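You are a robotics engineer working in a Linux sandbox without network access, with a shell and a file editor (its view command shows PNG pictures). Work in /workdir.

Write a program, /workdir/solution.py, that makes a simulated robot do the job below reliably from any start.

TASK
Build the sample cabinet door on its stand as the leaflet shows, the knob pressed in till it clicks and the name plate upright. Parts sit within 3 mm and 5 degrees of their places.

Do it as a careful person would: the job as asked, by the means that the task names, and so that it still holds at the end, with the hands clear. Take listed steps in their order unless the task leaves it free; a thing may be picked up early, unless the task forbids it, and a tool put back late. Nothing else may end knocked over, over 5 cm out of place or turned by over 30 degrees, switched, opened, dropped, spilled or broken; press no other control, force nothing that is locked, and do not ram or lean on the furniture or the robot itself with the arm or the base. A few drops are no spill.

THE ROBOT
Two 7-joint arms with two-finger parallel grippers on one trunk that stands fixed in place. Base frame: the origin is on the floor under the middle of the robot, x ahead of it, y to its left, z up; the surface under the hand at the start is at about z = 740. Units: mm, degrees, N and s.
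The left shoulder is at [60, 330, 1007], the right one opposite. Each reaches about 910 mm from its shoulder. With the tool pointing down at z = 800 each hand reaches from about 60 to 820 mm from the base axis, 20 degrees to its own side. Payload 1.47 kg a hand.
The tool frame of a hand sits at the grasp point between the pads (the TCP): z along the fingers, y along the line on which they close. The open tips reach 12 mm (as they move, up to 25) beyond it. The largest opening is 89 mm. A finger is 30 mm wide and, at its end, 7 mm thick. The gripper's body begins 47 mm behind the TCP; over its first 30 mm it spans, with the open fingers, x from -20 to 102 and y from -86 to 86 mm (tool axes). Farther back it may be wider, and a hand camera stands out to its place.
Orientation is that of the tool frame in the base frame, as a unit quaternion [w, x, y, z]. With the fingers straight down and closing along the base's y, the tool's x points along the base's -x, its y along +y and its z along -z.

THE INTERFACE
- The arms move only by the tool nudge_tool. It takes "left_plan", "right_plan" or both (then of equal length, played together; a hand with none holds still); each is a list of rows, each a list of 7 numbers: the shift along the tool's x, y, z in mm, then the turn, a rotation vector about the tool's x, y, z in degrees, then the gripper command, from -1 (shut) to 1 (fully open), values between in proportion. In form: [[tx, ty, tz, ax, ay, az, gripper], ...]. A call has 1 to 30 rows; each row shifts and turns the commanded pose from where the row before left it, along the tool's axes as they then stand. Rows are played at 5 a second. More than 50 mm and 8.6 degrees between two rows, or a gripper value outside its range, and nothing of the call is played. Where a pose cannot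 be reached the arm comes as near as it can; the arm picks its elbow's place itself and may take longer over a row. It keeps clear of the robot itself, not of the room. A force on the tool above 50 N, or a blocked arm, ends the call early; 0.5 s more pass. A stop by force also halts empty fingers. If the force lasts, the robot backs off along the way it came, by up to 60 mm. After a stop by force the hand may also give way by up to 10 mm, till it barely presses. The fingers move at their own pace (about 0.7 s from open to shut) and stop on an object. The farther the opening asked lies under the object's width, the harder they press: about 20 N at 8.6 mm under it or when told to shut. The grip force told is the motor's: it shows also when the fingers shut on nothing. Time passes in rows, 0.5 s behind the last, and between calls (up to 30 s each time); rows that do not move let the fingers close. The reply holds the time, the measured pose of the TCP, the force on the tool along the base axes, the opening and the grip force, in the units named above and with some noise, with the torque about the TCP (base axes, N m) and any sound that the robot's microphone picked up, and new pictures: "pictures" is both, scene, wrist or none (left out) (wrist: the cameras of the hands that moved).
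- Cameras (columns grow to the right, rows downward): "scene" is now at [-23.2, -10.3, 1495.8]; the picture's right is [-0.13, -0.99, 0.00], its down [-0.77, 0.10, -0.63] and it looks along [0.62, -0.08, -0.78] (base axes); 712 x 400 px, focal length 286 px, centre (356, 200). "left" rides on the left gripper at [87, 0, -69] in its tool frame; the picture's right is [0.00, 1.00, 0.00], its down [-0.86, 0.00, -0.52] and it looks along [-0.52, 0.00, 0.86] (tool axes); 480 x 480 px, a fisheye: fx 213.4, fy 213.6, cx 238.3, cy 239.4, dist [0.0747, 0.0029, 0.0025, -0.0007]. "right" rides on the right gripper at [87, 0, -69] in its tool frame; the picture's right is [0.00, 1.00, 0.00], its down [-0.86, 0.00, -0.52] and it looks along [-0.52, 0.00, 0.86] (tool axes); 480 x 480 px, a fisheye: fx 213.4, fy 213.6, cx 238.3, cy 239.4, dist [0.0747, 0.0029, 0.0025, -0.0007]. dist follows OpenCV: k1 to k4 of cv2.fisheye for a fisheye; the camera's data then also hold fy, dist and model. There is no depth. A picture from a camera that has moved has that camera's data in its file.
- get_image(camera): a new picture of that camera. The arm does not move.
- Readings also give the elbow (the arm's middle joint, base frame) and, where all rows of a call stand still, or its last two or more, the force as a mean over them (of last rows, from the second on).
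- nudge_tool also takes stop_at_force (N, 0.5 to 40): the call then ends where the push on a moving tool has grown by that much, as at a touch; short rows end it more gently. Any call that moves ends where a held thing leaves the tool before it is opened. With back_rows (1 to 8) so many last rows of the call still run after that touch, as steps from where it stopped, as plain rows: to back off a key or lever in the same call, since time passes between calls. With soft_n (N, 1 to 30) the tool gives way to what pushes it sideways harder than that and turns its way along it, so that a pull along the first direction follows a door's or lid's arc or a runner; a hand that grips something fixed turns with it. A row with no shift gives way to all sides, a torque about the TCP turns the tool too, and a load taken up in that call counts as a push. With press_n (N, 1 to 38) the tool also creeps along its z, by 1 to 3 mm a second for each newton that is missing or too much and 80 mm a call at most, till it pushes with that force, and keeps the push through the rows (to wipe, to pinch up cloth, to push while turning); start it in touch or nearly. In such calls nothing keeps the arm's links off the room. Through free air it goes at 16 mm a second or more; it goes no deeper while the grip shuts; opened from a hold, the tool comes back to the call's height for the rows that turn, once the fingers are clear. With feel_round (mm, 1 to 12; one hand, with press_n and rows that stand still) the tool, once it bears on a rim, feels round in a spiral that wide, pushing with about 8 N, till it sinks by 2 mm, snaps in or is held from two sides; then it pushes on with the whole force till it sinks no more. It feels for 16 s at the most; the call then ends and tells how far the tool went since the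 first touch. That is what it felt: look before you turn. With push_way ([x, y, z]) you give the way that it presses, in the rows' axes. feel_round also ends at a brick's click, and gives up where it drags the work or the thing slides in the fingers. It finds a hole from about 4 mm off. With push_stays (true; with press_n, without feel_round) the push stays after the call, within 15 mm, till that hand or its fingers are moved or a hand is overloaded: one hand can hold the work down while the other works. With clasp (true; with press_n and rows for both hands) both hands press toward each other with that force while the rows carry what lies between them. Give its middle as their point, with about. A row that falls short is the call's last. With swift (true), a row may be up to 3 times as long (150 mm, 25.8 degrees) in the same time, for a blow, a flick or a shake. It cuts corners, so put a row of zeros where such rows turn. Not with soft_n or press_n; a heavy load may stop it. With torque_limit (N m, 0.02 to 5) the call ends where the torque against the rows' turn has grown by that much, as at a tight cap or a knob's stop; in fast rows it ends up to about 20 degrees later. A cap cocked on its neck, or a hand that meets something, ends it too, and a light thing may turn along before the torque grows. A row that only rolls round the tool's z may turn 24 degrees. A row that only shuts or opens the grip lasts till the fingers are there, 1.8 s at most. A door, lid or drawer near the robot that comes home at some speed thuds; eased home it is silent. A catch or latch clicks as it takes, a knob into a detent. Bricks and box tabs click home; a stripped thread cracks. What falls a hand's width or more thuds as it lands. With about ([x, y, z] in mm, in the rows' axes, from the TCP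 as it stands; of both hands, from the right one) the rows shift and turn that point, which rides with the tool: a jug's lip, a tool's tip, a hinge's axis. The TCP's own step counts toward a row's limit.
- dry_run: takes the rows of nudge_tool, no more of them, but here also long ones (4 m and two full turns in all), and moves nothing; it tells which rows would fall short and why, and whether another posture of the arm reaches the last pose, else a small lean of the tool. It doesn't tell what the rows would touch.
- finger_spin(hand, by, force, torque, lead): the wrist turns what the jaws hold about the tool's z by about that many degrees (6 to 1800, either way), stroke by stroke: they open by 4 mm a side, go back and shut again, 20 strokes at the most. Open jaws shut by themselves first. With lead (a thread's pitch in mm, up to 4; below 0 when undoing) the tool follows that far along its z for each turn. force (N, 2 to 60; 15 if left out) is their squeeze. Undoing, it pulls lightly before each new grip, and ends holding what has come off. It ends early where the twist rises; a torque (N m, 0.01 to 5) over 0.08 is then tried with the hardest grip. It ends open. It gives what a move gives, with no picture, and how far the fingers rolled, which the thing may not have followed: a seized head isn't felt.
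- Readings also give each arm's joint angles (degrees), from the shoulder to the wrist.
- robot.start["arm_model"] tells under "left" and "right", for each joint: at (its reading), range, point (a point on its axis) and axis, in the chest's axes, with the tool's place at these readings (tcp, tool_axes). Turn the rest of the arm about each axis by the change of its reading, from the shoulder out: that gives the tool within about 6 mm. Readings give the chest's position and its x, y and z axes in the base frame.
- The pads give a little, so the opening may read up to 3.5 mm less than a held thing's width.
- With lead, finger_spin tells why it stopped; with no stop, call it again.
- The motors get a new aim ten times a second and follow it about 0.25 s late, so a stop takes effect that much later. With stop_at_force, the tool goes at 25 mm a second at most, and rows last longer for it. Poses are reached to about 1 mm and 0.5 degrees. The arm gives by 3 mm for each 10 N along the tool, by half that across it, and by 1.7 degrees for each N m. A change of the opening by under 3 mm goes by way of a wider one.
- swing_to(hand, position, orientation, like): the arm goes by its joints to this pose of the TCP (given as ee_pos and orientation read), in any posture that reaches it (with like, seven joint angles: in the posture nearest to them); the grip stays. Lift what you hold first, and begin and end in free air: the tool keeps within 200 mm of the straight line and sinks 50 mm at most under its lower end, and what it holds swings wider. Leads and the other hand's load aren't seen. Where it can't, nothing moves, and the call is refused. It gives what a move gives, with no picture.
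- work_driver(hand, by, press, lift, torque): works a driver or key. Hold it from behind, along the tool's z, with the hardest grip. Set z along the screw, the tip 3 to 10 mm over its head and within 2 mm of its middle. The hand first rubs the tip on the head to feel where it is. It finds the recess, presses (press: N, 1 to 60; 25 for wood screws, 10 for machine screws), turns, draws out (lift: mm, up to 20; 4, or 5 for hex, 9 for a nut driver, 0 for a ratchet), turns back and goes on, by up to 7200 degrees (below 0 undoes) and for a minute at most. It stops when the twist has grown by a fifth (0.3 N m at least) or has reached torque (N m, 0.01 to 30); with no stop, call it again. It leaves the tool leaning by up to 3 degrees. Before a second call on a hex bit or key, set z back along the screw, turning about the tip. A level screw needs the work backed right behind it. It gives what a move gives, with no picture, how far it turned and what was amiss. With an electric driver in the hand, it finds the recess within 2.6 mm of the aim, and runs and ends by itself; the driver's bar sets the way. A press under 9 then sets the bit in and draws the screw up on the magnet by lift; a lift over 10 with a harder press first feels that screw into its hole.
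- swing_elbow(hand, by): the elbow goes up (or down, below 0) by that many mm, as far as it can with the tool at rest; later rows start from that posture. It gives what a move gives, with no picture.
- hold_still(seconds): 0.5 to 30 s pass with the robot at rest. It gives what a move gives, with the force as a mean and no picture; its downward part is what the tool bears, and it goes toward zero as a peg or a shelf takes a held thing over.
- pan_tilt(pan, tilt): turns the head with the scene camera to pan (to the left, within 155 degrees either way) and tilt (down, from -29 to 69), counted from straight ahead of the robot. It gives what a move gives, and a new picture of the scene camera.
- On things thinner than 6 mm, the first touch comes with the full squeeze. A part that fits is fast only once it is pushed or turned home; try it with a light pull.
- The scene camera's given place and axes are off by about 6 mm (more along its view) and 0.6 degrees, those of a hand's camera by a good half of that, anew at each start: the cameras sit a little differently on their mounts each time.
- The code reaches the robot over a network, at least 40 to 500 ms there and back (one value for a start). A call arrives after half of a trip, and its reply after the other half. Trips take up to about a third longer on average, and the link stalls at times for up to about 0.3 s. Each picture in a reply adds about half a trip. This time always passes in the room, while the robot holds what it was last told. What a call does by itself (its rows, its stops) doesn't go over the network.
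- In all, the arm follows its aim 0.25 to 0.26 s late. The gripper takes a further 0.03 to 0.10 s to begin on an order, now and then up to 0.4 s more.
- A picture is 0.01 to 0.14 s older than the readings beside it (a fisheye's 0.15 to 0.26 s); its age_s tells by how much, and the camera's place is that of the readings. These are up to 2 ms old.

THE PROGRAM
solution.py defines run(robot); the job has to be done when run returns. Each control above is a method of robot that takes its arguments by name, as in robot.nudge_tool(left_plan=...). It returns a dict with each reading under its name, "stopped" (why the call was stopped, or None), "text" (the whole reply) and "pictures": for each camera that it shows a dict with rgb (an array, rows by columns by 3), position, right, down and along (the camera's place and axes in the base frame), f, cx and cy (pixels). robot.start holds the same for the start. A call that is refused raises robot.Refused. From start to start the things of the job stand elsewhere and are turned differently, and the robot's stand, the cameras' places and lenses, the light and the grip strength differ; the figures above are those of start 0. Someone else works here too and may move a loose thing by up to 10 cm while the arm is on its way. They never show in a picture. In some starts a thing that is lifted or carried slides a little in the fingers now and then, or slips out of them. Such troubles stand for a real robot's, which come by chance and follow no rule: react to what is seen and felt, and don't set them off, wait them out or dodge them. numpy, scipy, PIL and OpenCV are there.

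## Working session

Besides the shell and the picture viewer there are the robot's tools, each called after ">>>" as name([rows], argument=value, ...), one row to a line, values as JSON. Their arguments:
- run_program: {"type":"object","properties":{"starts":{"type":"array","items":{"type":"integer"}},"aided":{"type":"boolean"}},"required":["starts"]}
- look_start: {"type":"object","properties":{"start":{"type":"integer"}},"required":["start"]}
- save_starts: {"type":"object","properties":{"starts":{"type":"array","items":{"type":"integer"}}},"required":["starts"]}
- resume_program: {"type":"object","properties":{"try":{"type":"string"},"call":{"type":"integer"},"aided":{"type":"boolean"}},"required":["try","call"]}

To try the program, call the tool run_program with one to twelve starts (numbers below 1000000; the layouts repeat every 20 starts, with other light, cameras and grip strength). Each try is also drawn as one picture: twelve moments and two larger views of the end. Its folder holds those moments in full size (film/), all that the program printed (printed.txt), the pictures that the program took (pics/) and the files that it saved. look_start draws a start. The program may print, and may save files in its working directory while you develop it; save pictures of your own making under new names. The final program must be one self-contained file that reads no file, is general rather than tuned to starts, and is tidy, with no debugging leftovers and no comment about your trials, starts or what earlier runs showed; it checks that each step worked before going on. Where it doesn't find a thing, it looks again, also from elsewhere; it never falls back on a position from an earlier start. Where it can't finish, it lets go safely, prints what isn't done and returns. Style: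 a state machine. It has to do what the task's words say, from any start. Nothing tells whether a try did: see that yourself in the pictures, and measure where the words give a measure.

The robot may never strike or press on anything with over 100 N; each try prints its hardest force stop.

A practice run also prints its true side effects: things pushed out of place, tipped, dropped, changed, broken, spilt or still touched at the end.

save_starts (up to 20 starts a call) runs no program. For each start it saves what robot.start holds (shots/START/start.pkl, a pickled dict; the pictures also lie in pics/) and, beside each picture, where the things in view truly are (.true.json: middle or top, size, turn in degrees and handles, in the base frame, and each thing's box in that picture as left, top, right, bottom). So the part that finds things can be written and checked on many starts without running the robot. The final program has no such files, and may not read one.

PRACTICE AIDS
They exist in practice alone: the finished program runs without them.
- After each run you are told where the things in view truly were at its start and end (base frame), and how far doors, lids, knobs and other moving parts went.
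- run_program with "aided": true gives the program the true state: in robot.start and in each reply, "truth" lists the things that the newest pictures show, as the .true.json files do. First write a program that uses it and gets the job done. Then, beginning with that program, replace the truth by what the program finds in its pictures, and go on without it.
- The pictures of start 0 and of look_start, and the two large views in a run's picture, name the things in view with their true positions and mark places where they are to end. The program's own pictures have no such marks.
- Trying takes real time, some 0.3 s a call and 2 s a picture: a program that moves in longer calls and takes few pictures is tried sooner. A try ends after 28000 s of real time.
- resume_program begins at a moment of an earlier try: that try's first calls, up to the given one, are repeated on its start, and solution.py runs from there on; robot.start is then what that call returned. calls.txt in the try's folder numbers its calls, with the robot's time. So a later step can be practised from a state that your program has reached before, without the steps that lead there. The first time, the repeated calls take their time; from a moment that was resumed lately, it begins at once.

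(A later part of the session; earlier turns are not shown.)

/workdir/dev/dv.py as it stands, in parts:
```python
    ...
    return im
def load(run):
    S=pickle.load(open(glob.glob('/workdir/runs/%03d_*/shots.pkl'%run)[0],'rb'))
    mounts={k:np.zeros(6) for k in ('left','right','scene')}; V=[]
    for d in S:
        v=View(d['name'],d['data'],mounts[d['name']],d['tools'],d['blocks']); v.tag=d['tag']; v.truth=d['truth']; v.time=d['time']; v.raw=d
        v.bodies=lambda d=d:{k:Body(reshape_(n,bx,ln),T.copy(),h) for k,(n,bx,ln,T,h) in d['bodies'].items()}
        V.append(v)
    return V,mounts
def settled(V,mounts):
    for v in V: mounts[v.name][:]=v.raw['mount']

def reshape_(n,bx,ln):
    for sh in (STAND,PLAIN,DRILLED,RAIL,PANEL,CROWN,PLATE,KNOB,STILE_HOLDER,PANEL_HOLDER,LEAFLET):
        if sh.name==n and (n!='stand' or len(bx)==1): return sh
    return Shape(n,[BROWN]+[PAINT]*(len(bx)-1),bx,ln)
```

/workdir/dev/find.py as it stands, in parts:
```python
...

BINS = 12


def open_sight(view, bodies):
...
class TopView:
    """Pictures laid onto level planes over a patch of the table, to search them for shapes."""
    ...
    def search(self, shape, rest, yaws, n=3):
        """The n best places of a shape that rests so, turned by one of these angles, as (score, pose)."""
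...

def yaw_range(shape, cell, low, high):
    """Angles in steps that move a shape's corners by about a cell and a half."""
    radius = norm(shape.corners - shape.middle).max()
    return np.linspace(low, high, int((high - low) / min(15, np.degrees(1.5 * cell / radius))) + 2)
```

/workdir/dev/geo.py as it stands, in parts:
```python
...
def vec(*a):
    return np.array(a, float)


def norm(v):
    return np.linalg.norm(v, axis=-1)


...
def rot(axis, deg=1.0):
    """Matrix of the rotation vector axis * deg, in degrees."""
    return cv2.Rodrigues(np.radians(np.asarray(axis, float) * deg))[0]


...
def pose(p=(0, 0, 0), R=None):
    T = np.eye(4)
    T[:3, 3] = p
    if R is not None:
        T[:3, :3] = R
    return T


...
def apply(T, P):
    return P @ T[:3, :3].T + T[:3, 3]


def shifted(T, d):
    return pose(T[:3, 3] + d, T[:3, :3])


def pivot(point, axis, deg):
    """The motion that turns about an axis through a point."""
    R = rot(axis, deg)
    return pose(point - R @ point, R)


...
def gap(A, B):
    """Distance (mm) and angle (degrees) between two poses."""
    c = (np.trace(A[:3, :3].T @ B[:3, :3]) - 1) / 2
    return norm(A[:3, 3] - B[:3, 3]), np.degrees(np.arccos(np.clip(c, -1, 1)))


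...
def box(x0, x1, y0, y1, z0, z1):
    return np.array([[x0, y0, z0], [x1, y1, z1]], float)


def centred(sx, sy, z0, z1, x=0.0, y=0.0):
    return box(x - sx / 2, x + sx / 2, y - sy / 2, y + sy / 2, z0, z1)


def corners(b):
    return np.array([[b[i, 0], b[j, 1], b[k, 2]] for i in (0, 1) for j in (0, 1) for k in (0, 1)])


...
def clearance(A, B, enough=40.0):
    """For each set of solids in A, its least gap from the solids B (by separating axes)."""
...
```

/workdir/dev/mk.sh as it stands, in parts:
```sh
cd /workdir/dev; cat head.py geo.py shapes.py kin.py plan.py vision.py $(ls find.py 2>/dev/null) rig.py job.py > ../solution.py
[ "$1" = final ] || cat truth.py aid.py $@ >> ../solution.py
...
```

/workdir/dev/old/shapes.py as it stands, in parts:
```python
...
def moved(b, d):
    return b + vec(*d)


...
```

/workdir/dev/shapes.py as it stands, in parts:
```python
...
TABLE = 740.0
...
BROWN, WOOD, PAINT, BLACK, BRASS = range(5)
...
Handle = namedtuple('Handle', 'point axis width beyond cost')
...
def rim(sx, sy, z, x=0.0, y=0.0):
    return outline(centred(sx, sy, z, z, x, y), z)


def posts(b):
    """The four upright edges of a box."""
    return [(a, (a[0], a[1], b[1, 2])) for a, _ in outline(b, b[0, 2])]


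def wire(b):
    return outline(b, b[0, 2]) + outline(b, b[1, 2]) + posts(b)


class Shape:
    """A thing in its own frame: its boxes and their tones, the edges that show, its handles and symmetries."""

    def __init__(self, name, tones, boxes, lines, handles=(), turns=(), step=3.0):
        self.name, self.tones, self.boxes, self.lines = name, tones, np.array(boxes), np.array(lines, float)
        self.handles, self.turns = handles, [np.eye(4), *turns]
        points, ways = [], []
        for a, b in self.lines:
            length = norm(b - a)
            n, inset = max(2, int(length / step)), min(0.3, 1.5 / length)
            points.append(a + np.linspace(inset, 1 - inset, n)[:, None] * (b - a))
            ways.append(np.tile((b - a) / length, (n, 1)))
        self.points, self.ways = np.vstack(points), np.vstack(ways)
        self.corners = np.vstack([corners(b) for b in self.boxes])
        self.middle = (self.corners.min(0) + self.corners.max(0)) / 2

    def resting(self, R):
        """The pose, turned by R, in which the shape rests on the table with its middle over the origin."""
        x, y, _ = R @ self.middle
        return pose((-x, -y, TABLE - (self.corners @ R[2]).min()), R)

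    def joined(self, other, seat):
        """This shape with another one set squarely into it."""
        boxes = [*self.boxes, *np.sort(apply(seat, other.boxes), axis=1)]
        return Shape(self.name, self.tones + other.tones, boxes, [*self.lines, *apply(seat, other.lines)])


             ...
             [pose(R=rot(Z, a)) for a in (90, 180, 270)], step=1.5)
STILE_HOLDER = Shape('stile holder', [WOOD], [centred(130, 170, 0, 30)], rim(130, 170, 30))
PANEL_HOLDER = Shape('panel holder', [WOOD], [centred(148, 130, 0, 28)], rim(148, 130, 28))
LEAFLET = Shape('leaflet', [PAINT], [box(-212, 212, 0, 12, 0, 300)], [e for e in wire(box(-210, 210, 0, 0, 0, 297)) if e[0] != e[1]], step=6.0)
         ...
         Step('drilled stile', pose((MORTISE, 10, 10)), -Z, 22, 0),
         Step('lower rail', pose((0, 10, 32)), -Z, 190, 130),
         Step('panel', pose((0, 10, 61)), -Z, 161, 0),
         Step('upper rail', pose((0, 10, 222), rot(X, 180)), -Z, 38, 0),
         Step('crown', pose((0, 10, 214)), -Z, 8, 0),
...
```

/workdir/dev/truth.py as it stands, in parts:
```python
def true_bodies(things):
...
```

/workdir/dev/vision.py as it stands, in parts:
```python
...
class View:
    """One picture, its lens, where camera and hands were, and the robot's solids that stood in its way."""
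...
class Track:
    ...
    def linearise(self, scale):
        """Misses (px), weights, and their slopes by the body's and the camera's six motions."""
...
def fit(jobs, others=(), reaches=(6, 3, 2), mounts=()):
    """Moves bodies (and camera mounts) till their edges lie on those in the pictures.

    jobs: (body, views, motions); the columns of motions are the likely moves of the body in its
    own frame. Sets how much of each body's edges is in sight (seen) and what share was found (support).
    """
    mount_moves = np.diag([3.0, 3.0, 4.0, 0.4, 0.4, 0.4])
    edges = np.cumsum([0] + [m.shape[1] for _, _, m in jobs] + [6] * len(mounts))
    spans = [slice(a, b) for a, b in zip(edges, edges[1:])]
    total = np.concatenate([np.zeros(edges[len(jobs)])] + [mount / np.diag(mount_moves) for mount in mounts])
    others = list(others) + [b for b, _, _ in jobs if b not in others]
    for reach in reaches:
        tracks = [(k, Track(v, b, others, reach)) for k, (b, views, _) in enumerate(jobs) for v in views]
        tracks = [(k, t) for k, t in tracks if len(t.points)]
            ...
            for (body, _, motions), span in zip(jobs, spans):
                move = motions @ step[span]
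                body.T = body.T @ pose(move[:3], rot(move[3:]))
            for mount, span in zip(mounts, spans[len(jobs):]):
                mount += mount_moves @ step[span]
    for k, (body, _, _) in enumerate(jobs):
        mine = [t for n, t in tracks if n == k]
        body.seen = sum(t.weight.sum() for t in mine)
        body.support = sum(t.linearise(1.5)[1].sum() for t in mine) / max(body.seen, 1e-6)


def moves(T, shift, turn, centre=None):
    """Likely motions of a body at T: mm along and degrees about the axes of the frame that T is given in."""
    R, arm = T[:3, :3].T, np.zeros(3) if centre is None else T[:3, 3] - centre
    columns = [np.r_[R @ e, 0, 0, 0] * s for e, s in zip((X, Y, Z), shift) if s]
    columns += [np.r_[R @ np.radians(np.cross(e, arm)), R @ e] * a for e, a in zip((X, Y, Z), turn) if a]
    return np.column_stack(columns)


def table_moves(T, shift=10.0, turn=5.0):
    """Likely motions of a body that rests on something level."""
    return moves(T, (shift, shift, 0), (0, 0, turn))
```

```bash
cd /workdir/dev; python3 - <<'E'
s=open('shapes.py').read()
a=s.index('class Shape:')
s=s[:a]+'''def ring(radius, z, sides=12):
    c = [(radius * np.cos(a), radius * np.sin(a), z) for a in np.arange(sides + 1) * 2 * np.pi / sides]
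    return list(zip(c, c[1:]))


def tilts(axis, *angles):
    return [rot(axis, a) for a in angles]


class Shape:
    """A thing in its own frame.

    tones, boxes: what it is made of. lines: the edges that show. turns: the motions that leave it
    the same. rests: the ways it can lie on the table, of which the first `usual` are the likely ones.
    """

    def __init__(self, tones, boxes, lines, handles=(), turns=(), rests=(np.eye(3),), usual=1, step=3.0):
        self.tones, self.boxes, self.lines = tones, np.array(boxes), np.array(lines, float)
        self.handles, self.turns, self.rests, self.usual = handles, [np.eye(4), *turns], rests, usual
        points, ways = [], []
        for a, b in self.lines:
            length = norm(b - a)
            n, inset = max(2, int(length / step)), min(0.3, 1.5 / length)
            points.append(a + np.linspace(inset, 1 - inset, n)[:, None] * (b - a))
            ways.append(np.tile((b - a) / length, (n, 1)))
        self.points, self.ways = np.vstack(points), np.vstack(ways)
        self.corners = np.vstack([corners(b) for b in self.boxes])
        self.middle = (self.corners.min(0) + self.corners.max(0)) / 2
        self.radius = norm(self.corners - self.middle).max()

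    def resting(self, R):
        """The pose, turned by R, in which the shape rests on the table with its middle over the origin."""
        x, y, _ = R @ self.middle
        return pose((-x, -y, TABLE - (self.corners @ R[2]).min()), R)

    def joined(self, other, seat):
        """This shape with another one set squarely into it."""
        boxes = [*self.boxes, *np.sort(apply(seat, other.boxes), axis=1)]
        return Shape(self.tones + other.tones, boxes, [*self.lines, *apply(seat, other.lines)])


def stile_shape(side, marks, turns):
    """A stile with its groove on this side along x."""
    b = centred(38, 19, 0, 212)
    lines = wire(b) + [((19 * side, y, 0), (19 * side, y, 212)) for y in (-3.2, 3.2)] + marks
    handles = [Handle(vec(0, 0, z), axis, width, beyond, cost + extra)
               for z, cost in ((187, 0), (150, 1), (106, 1), (25, 3))
               for axis, width, beyond, extra in ((Y, 19, 12, 0), (X, 38, 5, 1.5))]
    return Shape([PAINT], [b], lines, handles, turns, tilts(X, 0, 90, 270, 180) + tilts(Y, 90, 270))


HALF_TURN = pose(R=rot(Z, 180))
MORTISE, SLOT, HOLE = 76.0, -42.0, pose((4.5, -9.5, 167.5), rot(X, 90))
STAND = Shape([BROWN], [centred(240, 130, 0, 32)],
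              rim(240, 130, 32) + rim(70.4, 4.4, 32, 0, SLOT) + rim(38, 19, 32, -MORTISE, 10) + rim(38, 19, 32, MORTISE, 10))
PLAIN = stile_shape(1, [], [pivot(106 * Z, X, 180)])
DRILLED = stile_shape(-1, list(apply(HOLE, np.array(rim(7.5, 7.5, 0)))), [])
RAIL = Shape([PAINT, WOOD], [centred(114, 19, 0, 38), centred(130, 6, 0, 29)],
             wire(centred(114, 19, 0, 38)) + [((-57, y, 38), (57, y, 38)) for y in (-3.2, 3.2)],
             [Handle(vec(x, 0, 19), Y, 19, 3, abs(x) / 15) for x in (0, -20, 20, -38, 38)] + [Handle(19 * Z, Z, 38, 0, 3)],
             [HALF_TURN], tilts(X, 0, 180, 90), usual=2)
PANEL = Shape([PAINT], [centred(130, 6, 0, 132)], wire(centred(130, 6, 0, 132)),
              [Handle(vec(x, 0, 117), Y, 6, 13, abs(x) / 20) for x in (0, -25, 25)], [HALF_TURN], tilts(X, 90))
CROWN = Shape([PAINT] * 2, [centred(217, 45, 16, 23), centred(200, 28, 0, 16)], rim(217, 45, 23),
              [Handle(vec(x, 0, 18), Y, 45, 11, abs(x) / 20) for x in (0, -35, 35)], [HALF_TURN])
PLATE = Shape([BRASS], [centred(70, 4, 0, 50)], wire(centred(70, 4, 0, 50)), [Handle(41 * Z, X, 70, 10, 0)], rests=tilts(X, 90))
KNOB = Shape([BLACK] * 3, [centred(26, 26, 28, 37), centred(13, 13, 10, 13), centred(6.4, 6.4, 0, 28)],
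             wire(centred(26, 26, 28, 37)) + posts(centred(6.4, 6.4, 0, 10)) + posts(centred(7.6, 7.6, 13, 28)) + ring(7.5, 11.5),
             [Handle(z * Z, axis, 26, beyond, cost) for axis in (X, Y) for z, beyond, cost in ((34, 8, 0), (31, 2.5, 2))],
             [pose(R=R) for R in tilts(Z, 90, 180, 270)], tilts(X, 0, 180, 73, 90), usual=4, step=1.5)
STILE_HOLDER = Shape([WOOD], [centred(130, 170, 0, 30)], rim(130, 170, 30))
PANEL_HOLDER = Shape([WOOD], [centred(148, 130, 0, 28)], rim(148, 130, 28))
LEAFLET = Shape([PAINT], [box(-212, 212, 0, 12, 0, 300)], [e for e in wire(box(-210, 210, 0, 0, 0, 297)) if e[0] != e[1]],
                rests=tilts(X, -27), step=6.0)

# The things by name, and for those that come in a holder, that holder and their places in it.
KIT = {'stand': STAND, 'stile holder': STILE_HOLDER, 'panel holder': PANEL_HOLDER, 'leaflet': LEAFLET,
       'crown': CROWN, 'lower rail': RAIL, 'upper rail': RAIL, 'knob': KNOB,
       'plain stile': PLAIN, 'drilled stile': DRILLED, 'panel': PANEL, 'name plate': PLATE}
PACKED = {'plain stile': ('stile holder', (33, 58, 8)), 'drilled stile': ('stile holder', (-33, 5, 8)),
          'panel': ('panel holder', (0, 35, 8)), 'name plate': ('panel holder', (0, -40, 8))}

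# One joint: the part, its seat in the stand's frame (x to the viewer's right, y to the back), the way
# it goes in, how far it goes from first contact, and how much of that it may slide by itself.
Step = namedtuple('Step', 'part seat way travel slide')

STEPS = [Step('plain stile', pose((-MORTISE, 10, 10)), -Z, 22, 0),
         Step('drilled stile', pose((MORTISE, 10, 10)), -Z, 22, 0),
         Step('lower rail', pose((0, 10, 32)), -Z, 190, 130),
         Step('panel', pose((0, 10, 61)), -Z, 161, 0),
         Step('upper rail', pose((0, 10, 222), rot(X, 180)), -Z, 38, 0),
         Step('crown', pose((0, 10, 214)), -Z, 8, 0),
         Step('knob', pose((MORTISE, 10, 10)) @ HOLE @ pose(-10 * Z), Y, 10, 0),
         Step('name plate', pose((0, SLOT, 10)), -Z, 22, 0)]


class Body:
    """A shape at a pose: in the base frame, or in the frame of the hand that holds it; None while unknown.

    It may sit in another body, its base. Each fit to pictures sets how much of its
    edges was in sight (seen) and how much of that was found there (found).
    """

    def __init__(self, shape, T=None, hand=None):
        self.shape, self.T, self.hand = shape, T, hand
        self.base, self.seat = None, None
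        self.seen, self.found = 0.0, 0.0

    @property
    def support(self):
        return self.found / (self.seen + 2)

    @property
    def evidence(self):
        return self.found - 0.4 * self.seen

    @property
    def middle(self):
        return apply(self.T, self.shape.middle)

    def placed(self, tools):
        return tools[self.hand] @ self.T if self.hand else self.T

    def solids(self, tools):
        return solids(self.placed(tools), self.shape.boxes)[0]


'''
open('shapes.py','w').write(s)

s=open('vision.py').read()
s=s.replace('''        body.support = sum(t.linearise(1.5)[1].sum() for t in mine) / max(body.seen, 1e-6)''','''        body.found = sum(t.linearise(1.5)[1].sum() for t in mine)''')
s=s.replace(''' are the likely moves of the body in its
    own frame. Sets how much of each body's edges is in sight (seen) and what share was found (support).
''',''' are the likely moves of the body in its own frame.
''')
s=s.replace('''def table_moves(T, shift=10.0, turn=5.0):
    """Likely motions of a body that rests on something level."""
    return moves(T, (shift, shift, 0), (0, 0, turn))''','''def table_moves(body, shift=10.0, turn=6.0):
    """Likely motions of a body that rests on something level."""
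    return moves(body.T, (shift, shift, 0), (0, 0, turn), body.middle)''')
open('vision.py','w').write(s)

s=open('find.py').read()
a=s.index('def yaw_range')
s=s[:a]+'''def locate(shape, top, others, rests, yaws=(0, 360)):
    """The body of this shape that best explains the pictures of a top view, or None."""
    steps = int((yaws[1] - yaws[0]) / min(15, np.degrees(1.5 * top.cell / shape.radius))) + 2
    hits = [hit for rest in rests for hit in top.search(shape, rest, np.linspace(*yaws, steps))]
    hits.sort(key=lambda hit: -hit[0])
    best, most = None, 0.0
    for score, T in hits[:8]:
        if score < max(0.3, 0.6 * hits[0][0]):
            break
        for turn in (0, 180) if yaws[1] - yaws[0] > 180 else (0,):
            body = Body(shape, pivot(apply(T, shape.middle), Z, turn) @ T)
            fit([(body, top.views, table_moves(body))], others, (7, 4, 2))
            crowded = any(clearance(body.solids({})[None], b.solids(top.views[0].tools))[0] < -6 for b in others)
            if body.evidence * score > most and not crowded:
                best, most = body, body.evidence * score
    return best


class Bench(dict):
    """The things on the bench by name, and what the pictures tell of their places."""

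    def __init__(self):
        super().__init__({name: Body(shape) for name, shape in KIT.items()})
        for name, (holder, place) in PACKED.items():
            self[name].base, self[name].seat = self[holder], pose(place)

    def known(self, *without):
        return [b for b in self.values() if b.T is not None and b not in without]

    def family(self, body):
        """The base that a body sits in, or the body itself, and then all that sits in that."""
        root = body.base or body
        return [root] + [b for b in self.values() if b.base is root]

    def whole(self, body):
        """A body's family as one new body."""
        root, *riders = self.family(body)
        shape = root.shape
        for rider in riders:
            shape = shape.joined(rider.shape, rider.seat)
        return Body(shape, root.T)

    def put(self, body, T):
        """Sets the pose of a body's family; None forgets it."""
        root, *riders = self.family(body)
        root.T = T
        for rider in riders:
            rider.T = None if T is None else T @ rider.seat

    def find(self, body, views, anyhow=False, around=None):
        """Searches the bench, or a patch of it, for a body's family; anyhow: also in unlikely rests."""
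        shape, others = self.whole(body).shape, self.known(*self.family(body))
        if around is not None:
            top = TopView(views, *(around[:2, None] + vec(-1, 1) * (REMOVAL + shape.radius)), min(2.5, shape.radius / 15), others)
        elif shape is LEAFLET:
            top = TopView(views[:1], (550, 1080), (-520, 350), 6, others, blur=1)
        else:
            top = TopView(views, (150, 900), (-720, 480), *((4, others, 1) if shape.radius > 100 else (2.5, others)))
        rests = [shape.resting(R) for R in shape.rests[:None if anyhow else shape.usual]]
        found = locate(shape, top, others, rests, (-130, -50) if shape is LEAFLET else (0, 360))
        if found and found.support > 0.42:
            self.put(body, found.T)
            return True
        return False

    def follow(self, body, views):
        """Brings the place of a body's family up to date, also if it was moved. False if it is not to be seen."""
        whole, others = self.whole(body), self.known(*self.family(body))
        rest = shifted(whole.T, -whole.middle * (1, 1, 0))
        patch = whole.middle[:2, None] + vec(-1, 1) * (REMOVAL + whole.shape.radius)
        rival = locate(whole.shape, TopView(views, *patch, 2.5, others), others, [rest], (-50, 50))
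        fit([(whole, views, table_moves(whole, 3, 2))], others)
        if rival and rival.support > 0.5 and rival.evidence > 1.15 * whole.evidence + 2:
            whole = rival
        if whole.support > 0.45:
            self.put(body, whole.T)
        self.last = whole
        return whole.support > 0.45

    def calibrate(self, views, mounts):
        """Fits the cameras' mounts and the things' places to all these pictures at once."""
        roots = [b for b in self.known(self['leaflet'], self['knob']) if not b.base and not b.hand]
        wholes = [self.whole(b) for b in roots]
        others = self.known(*[member for b in roots for member in self.family(b)])
        fit([(w, views, table_moves(w)) for w in wholes], others, (8, 5, 3, 2), mounts)
        for root, whole in zip(roots, wholes):
            self.put(root, whole.T)


'''
s=s.replace("BINS = 12\n","BINS = 12\nREMOVAL = 115.0\n")
open('find.py','w').write(s)
E
python3 - <<'E'
import re
s=open('/workdir/dev/dv.py').read()
s=s[:s.index('def load(run)')]+'''def load(run):
    S=pickle.load(open(glob.glob('/workdir/runs/%03d_*/shots.pkl'%run)[0],'rb'))
    mounts={k:np.zeros(6) for k in ('left','right','scene')}; V=[]
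    for d in S:
        v=View(d['name'],d['data'],mounts[d['name']],d['tools'],d['blocks']); v.tag=d['tag']; v.truth=d['truth']; v.time=d['time']; v.raw=d
        v.bench=lambda d=d:bench_(d['bodies'])
        V.append(v)
    return V,mounts
def settled(V,mounts):
    for v in V: mounts[v.name][:]=v.raw['mount']
def bench_(d):
    B=Bench()
    for k,(T,hand,base,seat) in d.items():
        if k in B: B[k].T,B[k].hand,B[k].base,B[k].seat=T,hand,base and B[base],seat
    return B
def truth_of(V):
    T={}
    for v in V:
        for t in v.truth: T[t['name'],t['tilt']>90 and 'rail' in t['name']]=t
    return true_bodies(T.values())
def err(b,t):
    if b.T is None: return 'NONE'
    return '%.1f/%.0f'%(norm(b.middle-t.middle),min(gap(b.T@u,t.T)[1] for u in b.shape.turns))
'''
open('/workdir/dev/dv.py','w').write(s)
E
cat > t4.py <<'E'
from dv import *
for run in map(int,sys.argv[1:]):
    V,m=load(run); S=V[:7]; TB=truth_of(S); t=time.time(); B=Bench(); o=[]
    for n in ('stand','stile holder','panel holder','leaflet','crown','lower rail','upper rail','knob'):
        if n=='crown': S=V[:13]; B.calibrate(S,list(m.values()))
        ok=B.find(B[n],S)
        if ok and n not in('leaflet','knob'): B.calibrate(S,list(m.values()))
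        o.append('%s %.0fs'%(n,time.time()-t)); t=time.time()
    if B['lower rail'].T[2,2]<0: B['lower rail'],B['upper rail']=B['upper rail'],B['lower rail']
    print(run,*o); print('   ',*['%s %s'%(n,err(B[n],TB[n])) for n in B if n in TB and not B[n].base], B['knob'].T is not None and B['knob'].T[2,2].round(2))
E
OMP_NUM_THREADS=1 python3 t4.py 11 14 & OMP_NUM_THREADS=1 python3 t4.py 16 18; wait
```

```text
Traceback (most recent call last):
  File "/workdir/dev/t4.py", line 1, in <module>
    from dv import *
  File "/workdir/dev/dv.py", line 4, in <module>
    exec(compile(open('/workdir/dev/%s.py'%_f).read(),_f+'.py','exec'))
    ~~~~^^^^^^^^^^^^^^^^^^^^^^^^^^^^^^^^^^^^^^^^^^^^^^^^^^^^^^^^^^^^^^^
  File "job.py", line 5, in <module>
    UNKNOWN = Shape('unknown', [PAINT], [box(150, 1100, -900, 900, TABLE, TABLE + 250)], rim(1, 1, 0))
  File "shapes.py", line 61, in __init__
    self.corners = np.vstack([corners(b) for b in self.boxes])
                              ~~~~~~~^^^
  File "geo.py", line 117, in corners
    return np.array([[b[i, 0], b[j, 1], b[k, 2]] for i in (0, 1) for j in (0, 1) for k in (0, 1)])
                      ~^^^^^^
IndexError: invalid index to scalar variable.
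Traceback (most recent call last):
  File "/workdir/dev/t4.py", line 1, in <module>
    from dv import *
  File "/workdir/dev/dv.py", line 4, in <module>
    exec(compile(open('/workdir/dev/%s.py'%_f).read(),_f+'.py','exec'))
    ~~~~^^^^^^^^^^^^^^^^^^^^^^^^^^^^^^^^^^^^^^^^^^^^^^^^^^^^^^^^^^^^^^^
  File "job.py", line 5, in <module>
    UNKNOWN = Shape('unknown', [PAINT], [box(150, 1100, -900, 900, TABLE, TABLE + 250)], rim(1, 1, 0))
  File "shapes.py", line 61, in __init__
    self.corners = np.vstack([corners(b) for b in self.boxes])
                              ~~~~~~~^^^
  File "geo.py", line 117, in corners
    return np.array([[b[i, 0], b[j, 1], b[k, 2]] for i in (0, 1) for j in (0, 1) for k in (0, 1)])
                      ~^^^^^^
IndexError: invalid index to scalar variable.
```

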